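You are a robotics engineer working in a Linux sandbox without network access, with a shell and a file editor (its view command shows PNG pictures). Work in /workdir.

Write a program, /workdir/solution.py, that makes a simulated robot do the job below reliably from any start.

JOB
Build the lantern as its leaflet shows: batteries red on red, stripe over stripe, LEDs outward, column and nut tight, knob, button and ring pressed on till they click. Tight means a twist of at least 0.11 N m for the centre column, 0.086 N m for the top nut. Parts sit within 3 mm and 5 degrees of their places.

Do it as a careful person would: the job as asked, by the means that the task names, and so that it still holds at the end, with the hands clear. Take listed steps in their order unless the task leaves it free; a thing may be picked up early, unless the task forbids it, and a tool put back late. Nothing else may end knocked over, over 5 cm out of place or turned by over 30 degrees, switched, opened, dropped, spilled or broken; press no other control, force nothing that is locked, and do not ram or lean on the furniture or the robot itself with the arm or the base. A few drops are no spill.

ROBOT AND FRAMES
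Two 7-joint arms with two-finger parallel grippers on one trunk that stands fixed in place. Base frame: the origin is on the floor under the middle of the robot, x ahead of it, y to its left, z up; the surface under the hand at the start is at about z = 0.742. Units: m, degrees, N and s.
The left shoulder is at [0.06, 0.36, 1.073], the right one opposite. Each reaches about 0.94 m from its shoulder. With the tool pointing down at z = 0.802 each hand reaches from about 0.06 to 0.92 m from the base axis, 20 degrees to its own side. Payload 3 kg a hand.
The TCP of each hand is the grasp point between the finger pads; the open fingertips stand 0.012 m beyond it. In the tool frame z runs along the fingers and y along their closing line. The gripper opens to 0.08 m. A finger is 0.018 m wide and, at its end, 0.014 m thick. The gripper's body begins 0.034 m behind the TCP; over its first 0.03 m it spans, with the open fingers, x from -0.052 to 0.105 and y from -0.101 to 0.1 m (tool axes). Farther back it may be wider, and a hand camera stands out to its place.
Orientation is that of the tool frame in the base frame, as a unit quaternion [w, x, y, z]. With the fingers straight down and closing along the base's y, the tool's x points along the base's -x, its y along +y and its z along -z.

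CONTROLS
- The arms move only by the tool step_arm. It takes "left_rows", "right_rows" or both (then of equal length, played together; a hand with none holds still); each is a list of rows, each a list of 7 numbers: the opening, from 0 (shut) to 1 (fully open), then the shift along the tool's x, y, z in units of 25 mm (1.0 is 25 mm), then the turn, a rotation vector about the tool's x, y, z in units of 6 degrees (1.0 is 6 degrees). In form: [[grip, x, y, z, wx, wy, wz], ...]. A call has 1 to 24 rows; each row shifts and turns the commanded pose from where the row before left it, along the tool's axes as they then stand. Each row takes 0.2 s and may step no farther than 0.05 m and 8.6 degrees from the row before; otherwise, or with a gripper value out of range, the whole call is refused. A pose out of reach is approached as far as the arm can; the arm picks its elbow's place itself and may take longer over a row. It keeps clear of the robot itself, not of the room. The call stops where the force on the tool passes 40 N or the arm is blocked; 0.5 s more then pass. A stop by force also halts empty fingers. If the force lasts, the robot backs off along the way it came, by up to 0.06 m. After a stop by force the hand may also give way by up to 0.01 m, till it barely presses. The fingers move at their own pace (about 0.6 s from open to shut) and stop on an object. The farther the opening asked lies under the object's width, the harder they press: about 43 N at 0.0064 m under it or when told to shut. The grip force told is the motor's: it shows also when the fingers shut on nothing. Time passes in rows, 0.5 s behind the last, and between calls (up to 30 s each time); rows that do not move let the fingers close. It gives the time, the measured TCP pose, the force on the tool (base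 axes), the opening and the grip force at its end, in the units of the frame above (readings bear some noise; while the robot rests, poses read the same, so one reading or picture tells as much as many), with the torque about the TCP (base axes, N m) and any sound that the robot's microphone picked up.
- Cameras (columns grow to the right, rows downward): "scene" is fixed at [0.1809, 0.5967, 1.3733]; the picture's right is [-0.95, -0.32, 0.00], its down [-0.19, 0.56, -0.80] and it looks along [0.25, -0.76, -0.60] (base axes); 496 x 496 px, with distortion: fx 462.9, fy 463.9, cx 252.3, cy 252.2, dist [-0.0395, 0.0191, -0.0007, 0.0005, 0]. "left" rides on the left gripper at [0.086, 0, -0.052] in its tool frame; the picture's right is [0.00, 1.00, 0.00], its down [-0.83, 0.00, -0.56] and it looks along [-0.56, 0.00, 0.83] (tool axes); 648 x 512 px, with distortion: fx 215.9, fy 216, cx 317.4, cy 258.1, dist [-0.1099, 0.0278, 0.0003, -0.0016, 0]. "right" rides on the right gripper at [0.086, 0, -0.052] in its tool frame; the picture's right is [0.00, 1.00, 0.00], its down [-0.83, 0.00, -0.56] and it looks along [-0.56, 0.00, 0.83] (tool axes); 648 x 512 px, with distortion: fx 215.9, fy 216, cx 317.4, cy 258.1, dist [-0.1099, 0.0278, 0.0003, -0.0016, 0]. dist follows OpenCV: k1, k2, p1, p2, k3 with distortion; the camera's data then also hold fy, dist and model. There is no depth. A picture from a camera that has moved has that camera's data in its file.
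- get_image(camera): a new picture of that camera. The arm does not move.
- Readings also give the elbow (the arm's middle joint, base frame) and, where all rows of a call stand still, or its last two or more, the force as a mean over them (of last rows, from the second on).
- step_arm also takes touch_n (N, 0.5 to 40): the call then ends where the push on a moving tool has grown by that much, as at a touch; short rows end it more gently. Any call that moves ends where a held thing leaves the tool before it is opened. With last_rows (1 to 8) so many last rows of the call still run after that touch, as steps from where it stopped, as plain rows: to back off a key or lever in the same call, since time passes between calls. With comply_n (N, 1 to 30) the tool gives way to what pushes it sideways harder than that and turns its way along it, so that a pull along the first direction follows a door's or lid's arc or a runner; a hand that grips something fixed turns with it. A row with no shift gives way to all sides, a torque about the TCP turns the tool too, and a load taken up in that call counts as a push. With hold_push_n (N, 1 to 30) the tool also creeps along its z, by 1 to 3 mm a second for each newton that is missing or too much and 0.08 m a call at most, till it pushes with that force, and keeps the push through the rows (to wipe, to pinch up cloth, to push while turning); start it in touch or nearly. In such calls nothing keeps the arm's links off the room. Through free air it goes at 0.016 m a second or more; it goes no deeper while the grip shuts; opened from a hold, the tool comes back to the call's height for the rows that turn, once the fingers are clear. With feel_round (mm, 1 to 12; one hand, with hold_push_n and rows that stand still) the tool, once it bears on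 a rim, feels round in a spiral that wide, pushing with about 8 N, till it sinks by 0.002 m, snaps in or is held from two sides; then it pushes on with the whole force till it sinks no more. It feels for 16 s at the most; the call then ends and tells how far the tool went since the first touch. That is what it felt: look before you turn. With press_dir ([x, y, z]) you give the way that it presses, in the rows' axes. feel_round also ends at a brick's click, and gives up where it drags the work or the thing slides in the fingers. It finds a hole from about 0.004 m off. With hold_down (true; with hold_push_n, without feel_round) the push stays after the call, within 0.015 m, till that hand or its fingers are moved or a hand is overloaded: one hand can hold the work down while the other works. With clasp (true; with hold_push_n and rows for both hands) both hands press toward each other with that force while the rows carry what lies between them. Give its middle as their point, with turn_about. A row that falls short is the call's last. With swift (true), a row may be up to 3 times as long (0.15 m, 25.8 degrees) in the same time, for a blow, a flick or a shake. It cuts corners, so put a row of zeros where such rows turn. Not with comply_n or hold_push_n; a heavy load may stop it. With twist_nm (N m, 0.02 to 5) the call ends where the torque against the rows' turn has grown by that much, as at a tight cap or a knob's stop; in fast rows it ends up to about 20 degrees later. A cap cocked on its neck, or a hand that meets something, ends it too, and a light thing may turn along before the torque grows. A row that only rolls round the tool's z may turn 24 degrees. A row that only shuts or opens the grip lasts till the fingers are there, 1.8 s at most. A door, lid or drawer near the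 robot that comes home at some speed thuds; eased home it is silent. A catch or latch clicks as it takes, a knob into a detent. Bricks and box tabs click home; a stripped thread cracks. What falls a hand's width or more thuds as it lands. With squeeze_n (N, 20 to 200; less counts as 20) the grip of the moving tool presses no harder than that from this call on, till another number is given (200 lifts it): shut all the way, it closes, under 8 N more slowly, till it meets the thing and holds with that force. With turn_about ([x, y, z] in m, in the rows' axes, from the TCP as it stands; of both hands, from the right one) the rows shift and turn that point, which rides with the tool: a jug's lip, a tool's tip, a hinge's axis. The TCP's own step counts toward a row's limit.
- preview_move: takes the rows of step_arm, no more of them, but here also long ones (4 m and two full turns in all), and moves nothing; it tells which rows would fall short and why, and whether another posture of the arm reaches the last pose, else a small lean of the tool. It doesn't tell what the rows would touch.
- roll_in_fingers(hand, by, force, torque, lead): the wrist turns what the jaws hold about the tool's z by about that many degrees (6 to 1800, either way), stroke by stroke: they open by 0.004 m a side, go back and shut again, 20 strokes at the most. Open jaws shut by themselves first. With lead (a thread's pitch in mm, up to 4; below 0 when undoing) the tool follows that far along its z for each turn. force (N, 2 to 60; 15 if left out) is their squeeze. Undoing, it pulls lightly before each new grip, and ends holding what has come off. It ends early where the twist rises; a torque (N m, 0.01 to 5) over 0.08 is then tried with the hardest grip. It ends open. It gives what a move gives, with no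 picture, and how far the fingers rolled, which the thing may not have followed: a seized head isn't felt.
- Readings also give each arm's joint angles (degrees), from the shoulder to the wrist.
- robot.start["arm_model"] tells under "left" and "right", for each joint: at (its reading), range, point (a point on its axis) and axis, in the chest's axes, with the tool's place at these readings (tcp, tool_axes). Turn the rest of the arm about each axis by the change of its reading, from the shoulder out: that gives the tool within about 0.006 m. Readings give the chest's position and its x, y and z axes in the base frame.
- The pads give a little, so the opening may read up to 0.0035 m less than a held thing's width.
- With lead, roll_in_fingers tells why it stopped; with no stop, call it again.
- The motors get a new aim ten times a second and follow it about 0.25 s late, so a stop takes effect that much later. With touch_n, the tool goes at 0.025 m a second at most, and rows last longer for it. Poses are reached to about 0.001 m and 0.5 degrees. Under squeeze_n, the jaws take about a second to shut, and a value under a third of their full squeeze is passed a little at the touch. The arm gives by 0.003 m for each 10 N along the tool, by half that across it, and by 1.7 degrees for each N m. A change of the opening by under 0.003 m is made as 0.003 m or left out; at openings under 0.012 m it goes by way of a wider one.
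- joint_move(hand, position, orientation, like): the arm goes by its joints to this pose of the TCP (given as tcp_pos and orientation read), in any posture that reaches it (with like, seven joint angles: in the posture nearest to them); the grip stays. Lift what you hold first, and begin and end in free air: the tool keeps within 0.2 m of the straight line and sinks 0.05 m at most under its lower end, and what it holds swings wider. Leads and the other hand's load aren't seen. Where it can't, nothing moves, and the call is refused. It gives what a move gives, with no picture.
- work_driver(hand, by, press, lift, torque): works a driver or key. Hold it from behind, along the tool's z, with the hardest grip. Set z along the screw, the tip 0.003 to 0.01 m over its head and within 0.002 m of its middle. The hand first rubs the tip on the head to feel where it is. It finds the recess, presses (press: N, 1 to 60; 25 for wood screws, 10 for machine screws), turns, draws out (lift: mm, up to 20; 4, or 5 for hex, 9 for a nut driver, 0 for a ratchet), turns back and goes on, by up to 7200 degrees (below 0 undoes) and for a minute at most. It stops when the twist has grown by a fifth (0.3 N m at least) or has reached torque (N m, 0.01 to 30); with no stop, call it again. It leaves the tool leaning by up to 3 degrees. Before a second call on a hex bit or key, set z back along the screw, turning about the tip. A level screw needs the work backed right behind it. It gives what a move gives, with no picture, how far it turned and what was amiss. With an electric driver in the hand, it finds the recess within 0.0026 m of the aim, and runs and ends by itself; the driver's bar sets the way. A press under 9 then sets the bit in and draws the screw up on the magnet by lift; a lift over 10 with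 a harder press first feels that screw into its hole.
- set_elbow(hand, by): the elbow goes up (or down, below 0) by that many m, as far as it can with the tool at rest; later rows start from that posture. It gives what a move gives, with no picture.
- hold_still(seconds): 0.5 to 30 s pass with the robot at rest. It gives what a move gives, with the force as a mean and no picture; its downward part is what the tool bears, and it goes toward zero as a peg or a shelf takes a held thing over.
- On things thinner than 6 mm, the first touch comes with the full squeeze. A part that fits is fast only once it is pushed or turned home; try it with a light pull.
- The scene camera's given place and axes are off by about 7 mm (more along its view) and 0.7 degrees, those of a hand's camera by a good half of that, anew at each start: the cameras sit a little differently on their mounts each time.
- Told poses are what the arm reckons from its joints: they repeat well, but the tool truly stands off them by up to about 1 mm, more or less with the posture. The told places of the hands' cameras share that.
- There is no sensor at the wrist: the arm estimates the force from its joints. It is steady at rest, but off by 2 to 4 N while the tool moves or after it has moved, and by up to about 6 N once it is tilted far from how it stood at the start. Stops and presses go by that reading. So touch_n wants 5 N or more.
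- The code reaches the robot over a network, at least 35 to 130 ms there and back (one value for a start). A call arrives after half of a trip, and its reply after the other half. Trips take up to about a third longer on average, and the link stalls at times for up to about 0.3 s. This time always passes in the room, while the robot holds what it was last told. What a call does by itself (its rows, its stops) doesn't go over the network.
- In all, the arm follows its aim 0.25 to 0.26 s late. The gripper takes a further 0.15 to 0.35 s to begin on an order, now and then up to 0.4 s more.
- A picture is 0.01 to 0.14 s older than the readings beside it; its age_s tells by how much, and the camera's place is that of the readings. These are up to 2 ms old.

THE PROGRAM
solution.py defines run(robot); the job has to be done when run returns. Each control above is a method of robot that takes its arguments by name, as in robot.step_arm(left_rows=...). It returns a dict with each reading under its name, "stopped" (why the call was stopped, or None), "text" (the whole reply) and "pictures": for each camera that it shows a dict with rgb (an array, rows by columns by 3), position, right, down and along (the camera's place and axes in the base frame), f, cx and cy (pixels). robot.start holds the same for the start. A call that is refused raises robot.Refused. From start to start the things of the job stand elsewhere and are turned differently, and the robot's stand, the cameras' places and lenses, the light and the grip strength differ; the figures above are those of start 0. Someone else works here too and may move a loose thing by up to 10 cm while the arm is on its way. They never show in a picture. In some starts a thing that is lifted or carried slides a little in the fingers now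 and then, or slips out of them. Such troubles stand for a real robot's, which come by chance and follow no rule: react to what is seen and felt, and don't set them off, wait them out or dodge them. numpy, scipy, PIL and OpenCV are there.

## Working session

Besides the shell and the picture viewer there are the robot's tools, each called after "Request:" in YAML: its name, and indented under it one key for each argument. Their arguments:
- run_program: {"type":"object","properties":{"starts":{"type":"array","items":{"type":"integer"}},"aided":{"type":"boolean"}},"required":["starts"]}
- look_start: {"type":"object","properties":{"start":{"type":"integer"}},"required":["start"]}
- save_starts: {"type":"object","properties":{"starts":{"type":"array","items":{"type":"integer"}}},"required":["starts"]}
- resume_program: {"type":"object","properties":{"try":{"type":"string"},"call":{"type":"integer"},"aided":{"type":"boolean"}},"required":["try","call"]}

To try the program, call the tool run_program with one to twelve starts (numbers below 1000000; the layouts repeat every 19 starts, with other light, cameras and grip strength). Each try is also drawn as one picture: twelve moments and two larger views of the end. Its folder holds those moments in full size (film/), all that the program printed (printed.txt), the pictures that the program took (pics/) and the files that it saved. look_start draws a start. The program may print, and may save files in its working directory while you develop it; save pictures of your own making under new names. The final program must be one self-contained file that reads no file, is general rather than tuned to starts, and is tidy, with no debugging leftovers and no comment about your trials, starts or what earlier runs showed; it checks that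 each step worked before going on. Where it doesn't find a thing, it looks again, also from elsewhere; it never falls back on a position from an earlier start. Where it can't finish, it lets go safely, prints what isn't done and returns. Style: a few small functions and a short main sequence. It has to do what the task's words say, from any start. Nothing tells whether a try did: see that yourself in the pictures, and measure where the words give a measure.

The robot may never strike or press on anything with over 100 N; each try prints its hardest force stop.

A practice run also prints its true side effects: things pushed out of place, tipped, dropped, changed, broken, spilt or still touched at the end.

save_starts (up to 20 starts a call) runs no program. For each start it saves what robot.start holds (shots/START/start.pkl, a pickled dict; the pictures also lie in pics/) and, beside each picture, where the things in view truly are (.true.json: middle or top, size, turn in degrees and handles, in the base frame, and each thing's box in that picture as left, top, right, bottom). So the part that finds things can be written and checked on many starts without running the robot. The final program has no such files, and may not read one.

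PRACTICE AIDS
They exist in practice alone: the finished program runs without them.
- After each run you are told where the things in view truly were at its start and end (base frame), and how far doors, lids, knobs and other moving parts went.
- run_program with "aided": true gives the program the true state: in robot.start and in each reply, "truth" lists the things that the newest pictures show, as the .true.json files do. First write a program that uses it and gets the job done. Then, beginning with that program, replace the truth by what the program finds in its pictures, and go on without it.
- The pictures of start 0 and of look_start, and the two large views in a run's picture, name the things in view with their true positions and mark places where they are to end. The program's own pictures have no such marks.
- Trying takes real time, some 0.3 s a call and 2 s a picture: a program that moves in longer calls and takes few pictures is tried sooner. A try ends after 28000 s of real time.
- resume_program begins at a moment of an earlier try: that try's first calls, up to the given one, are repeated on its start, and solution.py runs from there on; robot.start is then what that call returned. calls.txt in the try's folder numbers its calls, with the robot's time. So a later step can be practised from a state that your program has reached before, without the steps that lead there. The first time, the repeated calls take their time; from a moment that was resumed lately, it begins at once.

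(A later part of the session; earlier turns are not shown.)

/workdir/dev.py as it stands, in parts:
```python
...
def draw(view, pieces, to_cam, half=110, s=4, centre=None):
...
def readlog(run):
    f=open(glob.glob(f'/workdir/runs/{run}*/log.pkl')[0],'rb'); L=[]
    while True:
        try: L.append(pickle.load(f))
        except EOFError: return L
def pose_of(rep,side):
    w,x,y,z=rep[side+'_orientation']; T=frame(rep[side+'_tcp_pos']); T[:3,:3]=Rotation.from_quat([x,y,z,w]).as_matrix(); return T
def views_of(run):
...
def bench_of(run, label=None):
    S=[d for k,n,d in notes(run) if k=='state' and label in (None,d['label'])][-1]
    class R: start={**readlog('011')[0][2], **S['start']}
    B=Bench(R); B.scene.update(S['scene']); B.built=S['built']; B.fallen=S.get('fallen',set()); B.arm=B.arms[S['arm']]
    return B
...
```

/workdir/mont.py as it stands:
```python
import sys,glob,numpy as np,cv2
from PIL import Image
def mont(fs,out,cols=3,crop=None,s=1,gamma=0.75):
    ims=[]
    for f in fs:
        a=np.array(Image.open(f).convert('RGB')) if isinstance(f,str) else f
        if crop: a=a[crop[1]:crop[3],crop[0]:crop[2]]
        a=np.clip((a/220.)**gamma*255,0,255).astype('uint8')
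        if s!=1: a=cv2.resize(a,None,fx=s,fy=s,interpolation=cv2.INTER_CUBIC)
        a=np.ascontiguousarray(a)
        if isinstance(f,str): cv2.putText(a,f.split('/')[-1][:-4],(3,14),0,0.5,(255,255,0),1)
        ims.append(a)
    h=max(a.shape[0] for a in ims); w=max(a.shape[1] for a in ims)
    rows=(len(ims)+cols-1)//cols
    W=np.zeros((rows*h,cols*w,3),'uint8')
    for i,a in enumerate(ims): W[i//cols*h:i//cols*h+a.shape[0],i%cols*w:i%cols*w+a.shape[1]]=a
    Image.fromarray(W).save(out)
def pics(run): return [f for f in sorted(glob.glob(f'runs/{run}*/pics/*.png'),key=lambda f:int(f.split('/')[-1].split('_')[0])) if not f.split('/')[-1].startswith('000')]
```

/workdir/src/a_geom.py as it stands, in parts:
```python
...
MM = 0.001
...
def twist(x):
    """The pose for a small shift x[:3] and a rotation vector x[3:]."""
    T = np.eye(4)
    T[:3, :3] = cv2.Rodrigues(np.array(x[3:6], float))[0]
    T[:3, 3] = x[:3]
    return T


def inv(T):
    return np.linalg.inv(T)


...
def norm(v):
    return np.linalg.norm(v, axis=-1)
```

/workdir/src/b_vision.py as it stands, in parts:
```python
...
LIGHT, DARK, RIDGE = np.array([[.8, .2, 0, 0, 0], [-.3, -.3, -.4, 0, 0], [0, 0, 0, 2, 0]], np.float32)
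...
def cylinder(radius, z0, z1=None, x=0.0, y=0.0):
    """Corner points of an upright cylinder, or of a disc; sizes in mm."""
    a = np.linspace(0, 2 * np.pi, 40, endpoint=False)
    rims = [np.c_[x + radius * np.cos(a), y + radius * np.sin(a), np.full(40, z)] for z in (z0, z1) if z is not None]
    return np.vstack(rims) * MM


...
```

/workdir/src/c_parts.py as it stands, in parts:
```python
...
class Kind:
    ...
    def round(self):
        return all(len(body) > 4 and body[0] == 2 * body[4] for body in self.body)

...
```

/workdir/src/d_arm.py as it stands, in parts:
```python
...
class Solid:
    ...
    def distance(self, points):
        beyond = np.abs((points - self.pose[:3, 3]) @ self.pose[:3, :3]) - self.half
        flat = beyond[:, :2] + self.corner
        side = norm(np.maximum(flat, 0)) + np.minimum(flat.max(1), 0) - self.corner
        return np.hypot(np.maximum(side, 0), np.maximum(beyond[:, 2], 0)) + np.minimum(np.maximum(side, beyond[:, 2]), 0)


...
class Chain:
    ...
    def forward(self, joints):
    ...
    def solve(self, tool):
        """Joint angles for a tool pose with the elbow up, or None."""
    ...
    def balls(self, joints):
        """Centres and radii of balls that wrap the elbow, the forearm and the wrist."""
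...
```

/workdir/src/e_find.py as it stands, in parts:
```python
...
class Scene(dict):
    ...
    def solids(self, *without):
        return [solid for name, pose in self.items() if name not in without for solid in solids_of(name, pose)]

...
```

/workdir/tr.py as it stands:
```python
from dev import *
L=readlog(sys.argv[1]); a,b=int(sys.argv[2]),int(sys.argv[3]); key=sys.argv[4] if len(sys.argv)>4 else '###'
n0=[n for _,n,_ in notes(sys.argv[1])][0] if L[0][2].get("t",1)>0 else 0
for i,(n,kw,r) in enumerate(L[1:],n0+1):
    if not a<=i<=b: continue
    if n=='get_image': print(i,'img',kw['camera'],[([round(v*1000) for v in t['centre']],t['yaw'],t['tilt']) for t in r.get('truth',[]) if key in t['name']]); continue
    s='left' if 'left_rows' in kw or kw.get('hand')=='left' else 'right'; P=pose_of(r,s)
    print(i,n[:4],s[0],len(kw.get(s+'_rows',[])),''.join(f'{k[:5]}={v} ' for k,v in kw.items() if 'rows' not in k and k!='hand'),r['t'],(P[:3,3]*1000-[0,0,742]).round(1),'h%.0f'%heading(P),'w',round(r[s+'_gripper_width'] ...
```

View /workdir/runs/037_start49/film.png

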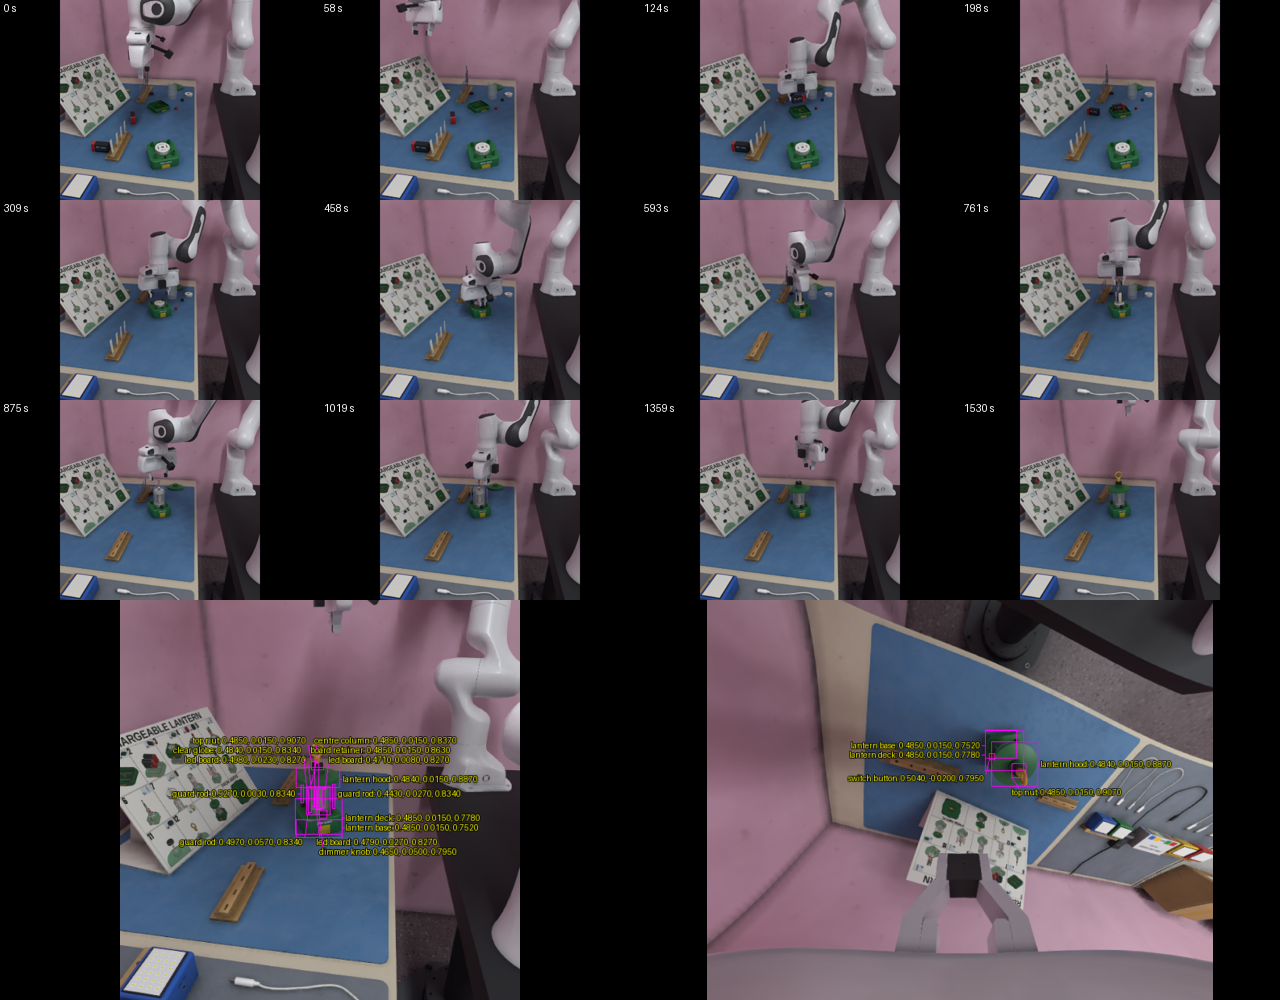

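```bash
cd /workdir && cat dev.py | head -60; python3 - <<'E'
from dev import *
L=readlog('037_start49')
for i in list(range(596,612))+[636,638]:
    n,kw,r=L[i]
    if 'right_elbow' in r and n!='get_image': print(i,n,len(kw.get('right_rows',[])),np.round(r['right_tcp_pos'],2),r['right_joint angles'],np.round(r['right_elbow'],2))
print(L[638][2]['stopped'])
E
grep -n "^swing\|^  now" runs/037_start49/dev.txt | tail -6 | cut -c1-200
```

```text
import glob, json, pickle, sys
from PIL import Image
for _f in sorted(glob.glob('/workdir/src/[a-y]_*.py')):
    exec(compile(open(_f).read(), _f, 'exec'))
from mont import mont, pics
from cam import load
np.set_printoptions(precision=2,suppress=True,linewidth=170)
def draw(view, pieces, to_cam, half=110, s=4, centre=None):
    allp=np.vstack([p for p,_ in pieces])
    uv=view.pixels(apply(to_cam,allp)); c=(uv.min(0)+uv.max(0))/2 if centre is None else np.array(centre)
    M=np.array([[s,0,s*(half-c[0])],[0,s,s*(half-c[1])]],float)
    im=cv2.warpAffine(np.ascontiguousarray(view.image[...,:3]),M,(int(2*half*s),int(2*half*s)),flags=cv2.INTER_CUBIC)
    im=np.clip((np.clip(im,0,255)/230.)**0.7*255,0,255).astype('uint8')
    for corners,col in pieces:
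        p,uv,n=outline(view,corners,to_cam)
        for a in uv@M[:,:2].T+M[:,2]:
            if np.all(abs(a)<5000): cv2.circle(im,tuple(int(round(v)) for v in a),1 if s>2.5 else 0,(255,0,255),-1)
    return im
def readlog(run):
    f=open(glob.glob(f'/workdir/runs/{run}*/log.pkl')[0],'rb'); L=[]
    while True:
        try: L.append(pickle.load(f))
        except EOFError: return L
def pose_of(rep,side):
    w,x,y,z=rep[side+'_orientation']; T=frame(rep[side+'_tcp_pos']); T[:3,:3]=Rotation.from_quat([x,y,z,w]).as_matrix(); return T
def views_of(run):
    L=readlog(run); out=[]; I=[i for i,l in enumerate(L) if l[0]=='get_image']
    M={}
    for f,n in zip(pics(run)[-len(I):],I):
        _,side=f.split('/')[-1][:-4].split('_')
        if side=='scene': continue
        k=n-1
        while side+'_tcp_pos' not in L[k][2]: k-=1
        v=View(load(f),pose_of(L[k][2],side),L[k][2][side+'_gripper_width'],CAMERA); v.side=side; v.n=n; v.file=f
        out.append(v)
    for name,n,d in notes(run):
        if name=='mounts':
            for v in out: v.mount=d[v.side]
    return L,out
def vec(T): return np.r_[T[:3,3]*1000,Rotation.from_matrix(T[:3,:3]).as_rotvec(degrees=True)]
def notes(run):
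    out=[]
    for g in glob.glob(f'/workdir/runs/{run}*/notes.pkl')[:1]:
        f=open(g,'rb')
        while True:
            try: out.append(pickle.load(f))
            except EOFError: break
    return out
def log(*a): print(*a)
def bench_of(run, label=None):
    S=[d for k,n,d in notes(run) if k=='state' and label in (None,d['label'])][-1]
    class R: start={**readlog('011')[0][2], **S['start']}
    B=Bench(R); B.scene.update(S['scene']); B.built=S['built']; B.fallen=S.get('fallen',set()); B.arm=B.arms[S['arm']]
    return B
def top_view(B, out='tmp/m.png', tools=(), s=1.3):
    im=np.full((int(900*s),int(600*s),3),255,'uint8')
    f=lambda p:(np.c_[(p[:,0]-0.25)*1000,(0.35-p[:,1])*1000]*s).round().astype(np.int32)
    for n,p in B.scene.items():
        if n=='mat': cv2.polylines(im,[f(apply(p,block(666,830,0)))],True,(0,0,255)); continue
        for c in covers_of(n,p) or [apply(p,kind_of(n).corners)]: cv2.polylines(im,[cv2.convexHull(f(c))],True,(0,0,0))
596 step_arm 7 [0.62 0.05 1.08] [62.4, 20.2, -37.6, 102.1, 66.1, 56.8, -187.7] [ 0.18 -0.23  1.35]
597 step_arm 11 [0.62 0.07 1.07] [62.0, 22.9, -36.0, 100.9, 68.2, 55.5, -188.2] [ 0.19 -0.22  1.34]
598 step_arm 3 [0.62 0.07 1.07] [61.8, 23.1, -35.9, 100.6, 68.1, 56.0, -188.5] [ 0.19 -0.22  1.34]
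599 step_arm 1 [0.62 0.07 1.07] [61.7, 23.1, -35.9, 100.7, 68.1, 56.0, -188.8] [ 0.19 -0.22  1.34]
600 step_arm 0 [0.62 0.07 1.07] [61.8, 23.1, -35.8, 100.6, 68.1, 56.0, -188.5] [ 0.19 -0.22  1.34]
601 step_arm 0 [0.62 0.07 1.07] [61.8, 23.1, -35.8, 100.6, 68.1, 56.0, -188.5] [ 0.19 -0.22  1.34]
602 step_arm 0 [0.62 0.07 1.07] [61.7, 23.1, -35.8, 100.6, 68.1, 56.0, -188.5] [ 0.19 -0.22  1.34]
603 set_elbow 0 [0.62 0.07 1.07] [61.7, 23.1, -35.8, 100.6, 68.1, 56.0, -188.5] [ 0.19 -0.22  1.34]
604 step_arm 0 [0.62 0.07 1.07] [61.7, 23.1, -35.8, 100.6, 68.1, 56.0, -188.5] [ 0.19 -0.22  1.34]
605 step_arm 24 [0.55 0.05 1.07] [101.8, 42.2, -78.6, 97.0, 38.9, 75.5, -24.6] [ 0.09 -0.12  1.3 ]
606 step_arm 4 [0.54 0.05 1.07] [102.4, 42.8, -80.5, 97.8, 42.9, 77.8, -14.6] [ 0.09 -0.12  1.3 ]
607 set_elbow 0 [0.54 0.05 1.07] [83.1, 20.3, -48.7, 100.1, 16.0, 67.0, 1.0] [ 0.14 -0.21  1.35]
608 step_arm 4 [0.54 0.05 1.  ] [80.6, 24.1, -45.1, 105.5, 20.1, 58.3, -1.5] [ 0.15 -0.19  1.34]
610 step_arm 5 [0.48 0.01 0.98] [87.2, 13.4, -47.3, 120.6, 12.6, 51.1, 3.9] [ 0.13 -0.24  1.37]
611 step_arm 3 [0.48 0.01 0.98] [89.1, 14.2, -49.2, 121.2, 13.7, 49.9, 3.1] [ 0.12 -0.23  1.37]
636 step_arm 10 [0.48 0.01 1.01] [86.6, 10.5, -46.6, 119.3, 9.0, 54.0, 6.4] [ 0.13 -0.25  1.37]
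638 step_arm 17 [ 0.46 -0.13  1.21] [74.8, -23.9, -37.0, 117.3, -14.7, 82.4, 24.5] [ 0.09 -0.44  1.39]
stopped in row 9 (right hand): the arm was blocked (forearm on something outside); the commanded pose is now the measured one
223:swing 0.093 [-46.2  22.6  67.6 118.6  33.3  42.6 -95.7] [ 620.3    99.8  1041.7   100.53  101.15  -42.  ]
224:  now 0.033 [ -18.9   12.3   36.8  116.9   49.    50.2 -104.9] [ 620.2    99.4  1041.8   100.65  101.12  -41.84] None
227:swing 0.11 [-47.8 -32.8  27.4  98.6  15.3 110.4 -18.6] [ 419.1   368.   1380.4     0.36 -180.     -0.18]
228:  now 0.094 [-41.5 -31.2  24.1  98.8  12.9 109.6 -15.9] [ 418.9   368.7  1380.7    -0.36  179.88    0.18] None
229:swing 0.147 [102.4  42.8 -80.5  97.8  42.9  77.8 -14.6] [ 539.8    45.9  1066.9   -44.77  174.22   -0.54]
230:  now 0.059 [ 83.1  20.3 -48.7 100.1  16.   67.    1. ] [ 540.1    45.8  1066.5   -44.77  174.22   -0.54] None
```

```bash
cd /workdir && python3 - <<'E'
from dev import *
L=readlog('037_start50')
for i,(n,kw,r) in enumerate(L):
    s=r.get('stopped') or ''
    if s and 'changed by as much' not in s and n!='roll_in_fingers': print(i,n,{k:v for k,v in kw.items() if 'rows' not in k},s[:150])
for run in range(49,59):
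    L=readlog('037_start%d'%run)
    print(run,set(l[:90] for n,kw,r in L[1:] for l in r['text'].split('\n') if 'leant' in l or 'hardest press' in l or 'fell short' in l or 'short' in l), set(r.get('heard') for n,kw,r in L[1:]))
E
grep -B3 -A1 "pressed 3" runs/037_start50/dev.txt | cut -c1-150;  grep -h "^  pressed.*snap" runs/037*/dev.txt | cut -c1-13 | sort | uniq -c; grep "look for knob" runs/037_start53/dev.txt | wc -l; ls runs/037_start53/pics | grep png | tail -48 | head -20 | tr '\n' ' '
```

```text
262 step_arm {'squeeze_n': 200} stopped in row 1 (left hand): the force on the tool passed its limit at 40 N (the readings are from after the stop); the commanded pose is now the mea
316 step_arm {'hold_push_n': 14, 'twist_nm': 0.2} stopped in row 6 (right hand): the torque grew by the amount asked; the commanded pose is now the measured one
319 step_arm {'hold_push_n': 14, 'twist_nm': 0.2} stopped in row 3 (right hand): the torque grew by the amount asked; the commanded pose is now the measured one
538 step_arm {'hold_push_n': 12, 'twist_nm': 0.2} stopped in row 20 (right hand): the torque grew by the amount asked; the commanded pose is now the measured one
541 step_arm {'hold_push_n': 12, 'twist_nm': 0.2} stopped in row 2 (right hand): the torque grew by the amount asked; the commanded pose is now the measured one
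49 {'hardest press of base, trunk or arm so far: 37 N', 'the right forearm leant on something, up to 56 N'} {None, 'snap'}
50 set() {None, 'snap'}
51 set() {None, 'snap'}
52 set() {None, 'snap', 'thud'}
53 set() {None, 'snap'}
54 set() {None, 'snap'}
55 set() {None, 'snap'}
56 set() {None}
57 set() {None, 'snap'}
58 set() {None, 'snap'}
      3   pressed 15 
     20   pressed 22 
      2   pressed 30 
14
237_scene.png 240_left.png 248_left.png 267_scene.png 270_left.png 281_left.png 285_left.png 288_left.png 310_left.png 314_left.png 317_left.png 342_right.png 346_right.png 349_right.png 371_right.png 374_right.png 377_right.png 401_right.png 404_right.png 407_right.png 
```

```bash
cd /workdir && python3 tr.py 037_start50 254 268 | cut -c1-200; grep -B6 -A6 -n "state board 4" runs/037_start50/dev.txt | sed 's/  */ /g' | cut -c1-160; python3 - <<'E'
from dev import *
L,V=views_of('037_start53')
W=[v for v in V if any(v.file.endswith(f'{k}_left.png') for k in (310,314,317))]+[v for v in V if any(v.file.endswith(f'{k}_right.png') for k in (371,374,377))]
ims=[]
for v,p in zip(W,[(537,245,750)]*3+[(599,-385,750)]*3):
    ims.append(draw(v,[(np.array([p])*MM+cylinder(.1,0),DARK)],inv(v.camera),half=30,s=5))
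mont(ims,'tmp/m.png',6,gamma=1)
E
```

```text
254 set_ r 0 by=0.2  460.2 [ 417.7 -369.8  638.9] h-0 w 12.9 0.1 F [0.2, 0.1, -0.5]  
255 step r 3  461.4 [ 420.2 -369.6  638.5] h0 w 12.9 0.0 F [0.4, -1.3, 1.9]  
256 step l 15  465.2 [539.1 217.4 220.2] h0 w 19.9 0.1 F [-0.1, -2.0, -0.1]  
257 step l 5  466.8 [539.4 218.6 119.8] h-0 w 19.9 0.1 F [-0.4, -1.3, 0.2]  
258 img left []
259 step l 15  470.5 [540.7 218.4  94.8] h90 w 19.9 0.1 F [-1.1, -0.4, 0.4]  
260 step l 9 touch=8  472.8 [540.7 219.6  74.4] h90 w 19.9 0.0 F [-0.1, -2.0, 0.5]  
261 step l 3  474.0 [540.6 218.7  69.8] h90 w 19.9 0.0 F [-0.3, -3.0, 1.0]  
262 step l 1 squee=200  475.0 [540.3 218.6  70.3] h90 w 1.8 1.0 F [0.4, -3.6, 0.2] stopped in row 1 (left hand): the force on the tool passed its limit at 40  
263 step l 8  477.2 [540.2 218.7 119.5] h90 w 1.8 0.7 F [-1.1, -2.4, -0.7]  
264 step l 24  482.6 [395.5  -2.9 214.3] h-69 w 1.8 1.1 F [0.5, -0.9, 0.0]  
265 step l 2  483.6 [395.8  -2.7 214.2] h-69 w 1.8 0.7 F [0.1, -0.8, -0.2]  
266 step l 4  485.0 [395.5  -3.2 153.8] h-69 w 1.8 0.9 F [-0.5, -1.8, -0.1]  
267 img left []
268 step l 4  486.5 [396.3  -2.2 139.8] h-69 w 1.8 0.8 F [-0.9, -1.4, 0.5]  
102-gripped board 1 left 1.8 [ 540.3 218.6 812.3 127.1 -127.46 -0. ] [ 34. 21.2 -15.7 136.5 14.2 23.7 96. ] 475.0
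103-lantern deck [-0.51 0.48 0.13] 0.91
104-lower board 1 [0. 0.] True high 5.9 [0. 0.14] [-1. -1.4 0. ] [ 53.8 12.3 -6.4 138.7 3.2 29.2 -24.5]
105-lower board 1 [-1.2 0. ] True high 6.3 [-0.07 -0.39] [-1. -1.8 -0.3] [ 53.6 12.2 -6.2 138.8 3.1 29.1 -24.4]
106-lower board 1 [1.2 0. ] True high -3.5 [-0.22 -0.44] [-1. -2. 0.5] [ 53.3 13.8 -5.7 138.4 3.3 27.8 -24.5]
107- truth [('ern base', [383, -9], -69.0, 0, 0), ('ed board', [396, -3], 111.0, 0, 50), ('ed board', [388, -23], 21.0, 0, 50), ('ed board', [378, 5], -159.0, 0
108:== state board 4 call 281 t 510 cpu 15
109-plan column 1.4 False
110-swing 0.068 [ 27.7 -29. -18.3 99.1 -9. 108.4 8.4] [ 420.4 370.4 1379.4 0.54 180. -0.36]
111- now 0.003 [ -0.4 -26.8 -0.9 99.3 -0.2 107.4 -1.6] [ 420.6 370.2 1379.3 0.54 180. -0.36] None
112-see column [-0.35 -0.46] 0.94
113-gripped column right 7.3 [ 564.3 -432.6 907.9 23.37 178.36 -0.18] [-36.9 9.3 28.3 135.2 -7.5 36.8 12.1] 528.1
114-swing 0.08 [ -8.7 -18.5 53.2 132.8 17.4 59.8 -16.7] [ 382.6 -8. 1055.3 77.14 -162.38 -0.36]
```

View /workdir/tmp/m.png

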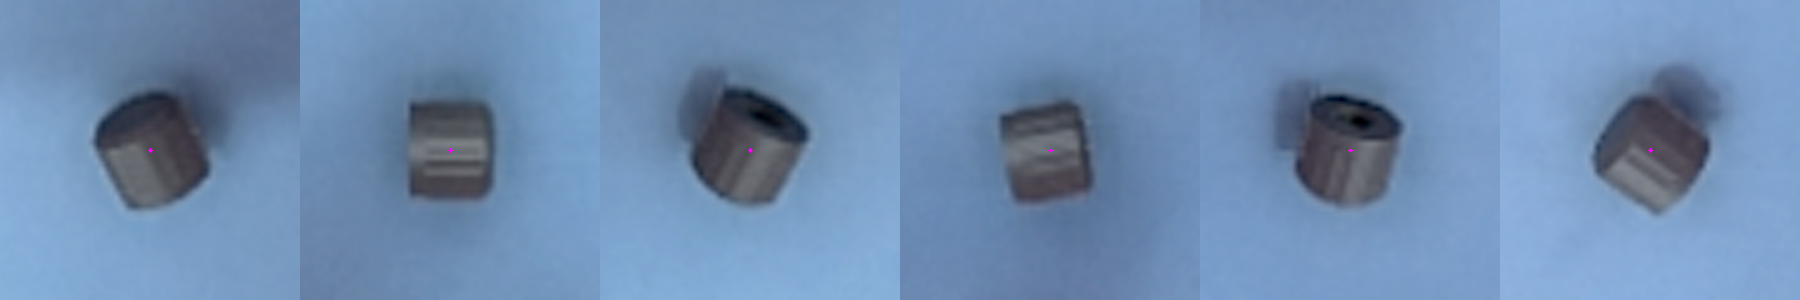

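```bash
cd /workdir && python3 - <<'E'
from dev import *
import re,collections
S=collections.defaultdict(list)
for f in glob.glob('runs/03[7]*/dev.txt')+glob.glob('runs/02[0-7]*/dev.txt'):
    for l in open(f):
        m=re.match(r'(see|lantern) ([a-z]+)[ 1-4]* \[(.*)\] ([\d.]+)',l)
        if m: S[m[1],m[2]].append((float(m[4]),round(float(norm(np.array(m[3].split(),float)[:2])),1)))
for k,v in S.items(): print(k,len(v),sorted(v)[:5],'med',np.median([a for a,b in v]),'maxd',sorted(b for a,b in v)[-3:])
for run in range(49,59):
    L=readlog('037_start%d'%run); B=bench_of('037_start%d'%run,'survey'); ch=B.arms[1].chain; wall=B.scene.solids()[0]
    c=[]
    for i,(n,kw,r) in enumerate(L):
        if 'right_joint angles' in r and i:
            cen,rad=ch.balls(np.array(r['right_joint angles'])); d=wall.distance(cen)-rad
            c.append((round(d[:4].min()*1000),i,r['right_joint angles'][:4]))
    print(run,round(wall.high[1],3),min(c))
E
```

```text
('see', 'base') 7 [(0.05, 4.0), (0.68, 1.4), (0.84, 0.6), (0.85, 0.4), (0.85, 0.8)] med 0.85 maxd [0.8, 1.4, 4.0]
('see', 'battery') 38 [(0.05, 0.9), (0.06, 3.9), (0.45, 3.1), (0.47, 1.1), (0.48, 0.8)] med 0.68 maxd [3.1, 3.9, 4.7]
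('lantern', 'base') 47 [(0.62, 0.8), (0.62, 2.1), (0.64, 0.3), (0.67, 0.3), (0.78, 0.1)] med 0.89 maxd [1.8, 2.1, 2.4]
('see', 'deck') 15 [(0.02, 3.4), (0.83, 0.8), (0.84, 2.7), (0.85, 0.6), (0.86, 0.1)] med 0.87 maxd [1.4, 2.7, 3.4]
('see', 'button') 17 [(0.0, 0.0), (0.86, 0.3), (0.86, 0.4), (0.88, 0.3), (0.91, 1.0)] med 0.97 maxd [1.1, 1.5, 1.7]
('lantern', 'deck') 147 [(0.67, 0.1), (0.7, 1.0), (0.7, 1.2), (0.72, 0.5), (0.76, 1.3)] med 0.88 maxd [2.1, 2.2, 2.2]
('see', 'knob') 17 [(0.8, 1.3), (0.84, 0.6), (0.9, 0.3), (0.9, 0.7), (0.96, 0.7)] med 1.0 maxd [1.0, 1.0, 1.3]
('see', 'board') 53 [(0.59, 0.3), (0.59, 1.6), (0.61, 0.7), (0.61, 1.5), (0.62, 0.7)] med 0.81 maxd [1.9, 1.9, 2.0]
('see', 'column') 14 [(0.89, 0.8), (0.9, 0.7), (0.91, 2.0), (0.92, 1.2), (0.92, 1.6)] med 0.93 maxd [2.0, 2.1, 2.2]
('see', 'retainer') 13 [(0.34, 5.6), (0.92, 1.6), (0.94, 0.3), (0.94, 0.4), (0.94, 0.6)] med 0.95 maxd [1.6, 4.1, 5.6]
('see', 'globe') 14 [(0.02, 3.4), (0.68, 0.9), (0.75, 0.3), (0.76, 1.0), (0.83, 0.3)] med 0.865 maxd [1.0, 1.1, 3.4]
('see', 'rod') 42 [(0.92, 2.3), (0.93, 0.2), (0.93, 0.2), (0.93, 1.1), (0.93, 2.1)] med 0.97 maxd [2.0, 2.1, 2.3]
('see', 'hood') 9 [(0.53, 1.1), (0.53, 1.4), (0.62, 2.5), (0.63, 1.9), (0.64, 1.7)] med 0.64 maxd [1.7, 1.9, 2.5]
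('see', 'nut') 12 [(0.59, 2.4), (0.65, 0.7), (0.66, 1.6), (0.7, 0.9), (0.83, 1.1)] med 0.865 maxd [1.2, 1.6, 2.4]
('lantern', 'hood') 22 [(0.25, 1.8), (0.42, 1.0), (0.53, 1.1), (0.55, 1.1), (0.65, 1.1)] med 0.905 maxd [2.2, 2.2, 2.3]
('see', 'ring') 12 [(0.66, 0.7), (0.71, 1.6), (0.77, 0.9), (0.77, 1.8), (0.78, 0.5)] med 0.785 maxd [1.3, 1.6, 1.8]
49 -0.525 (-16, 638, [74.8, -23.9, -37.0, 117.3])
50 -0.676 (131, 131, [27.6, -29.0, -18.2, 99.1])
51 -0.628 (118, 506, [-6.3, 50.7, -0.1, 86.8])
52 -0.676 (120, 135, [32.9, -30.6, -21.0, 99.6])
53 -0.629 (37, 321, [-38.5, 40.9, 38.4, 134.2])
54 -0.679 (85, 346, [-29.9, 50.6, 24.9, 75.8])
55 -0.617 (39, 58, [45.9, -33.4, -27.8, 99.1])
56 -0.53 (39, 1, [2.8, -27.0, -2.8, 99.4])
57 -0.725 (190, 244, [-29.0, 16.9, 16.7, 123.2])
58 -0.579 (52, 470, [32.4, -19.8, -22.5, 137.1])
```

```bash
cd /workdir && cat > iktest.py <<'E'
from dev import *
def track(ch,joints,tool,W):
    for _ in range(6):
        now,points,axes=ch.forward(joints)
        error=np.r_[tool[:3,3]-now[:3,3],0.3*cv2.Rodrigues(tool[:3,:3]@now[:3,:3].T)[0].ravel()]
        if norm(error)<0.0005: break
        J=np.vstack([np.cross(axes,now[:3,3]-points).T,0.3*axes.T])*W
        joints=joints+W*np.degrees(J.T@np.linalg.solve(J@J.T+1e-4*np.eye(6),error))
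    return joints
cases=[]
for run in (49,53,55,58):
    L=readlog('037_start%d'%run); B=bench_of('037_start%d'%run,'survey'); ch=B.arms[1].chain; prev=L[0][2]
    for i,(n,kw,r) in enumerate(L[1:],1):
        if n=='step_arm' and len(kw.get('right_rows',[]))>7 and not r['stopped'] and len(kw)==1:
            T=pose_of(prev,'right'); P=[]
            for row in kw['right_rows']:
                T=T@twist([*np.array(row[1:4])*0.025,*np.radians(np.array(row[4:])*6)]); P.append(T)
            a,b=np.array(prev['right_joint angles']),np.array(r['right_joint angles'])
            if np.abs(a-b).max()>25: cases.append((run,i,ch,a,b,P))
        if 'right_joint angles' in r: prev=r
print(len(cases))
for W in ([1,1,1,1,1,1,1],[1,1,.5,1,1,1,1],[1,1,1,1,2,2,2],[1,1,1,1,.5,.5,.5],[1,1,1,1,1,1,3]):
    E=[]
    for run,i,ch,a,b,P in cases:
        j=a
        for T in P: j=track(ch,j,T,np.array(W,float))
        E.append(norm(ch.forward(j)[1][3]-ch.forward(b)[1][3])*1000)
    print(W,np.percentile(E,[50,80,95,100]).round())
E
python3 iktest.py
```

```text
176
[1, 1, 1, 1, 1, 1, 1] [1. 2. 4. 8.]
[1, 1, 0.5, 1, 1, 1, 1] [10. 22. 32. 89.]
[1, 1, 1, 1, 2, 2, 2] [  9.  20.  44. 112.]
[1, 1, 1, 1, 0.5, 0.5, 0.5] [ 24.  56. 114. 181.]
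[1, 1, 1, 1, 1, 1, 3] [ 9. 23. 35. 89.]
```

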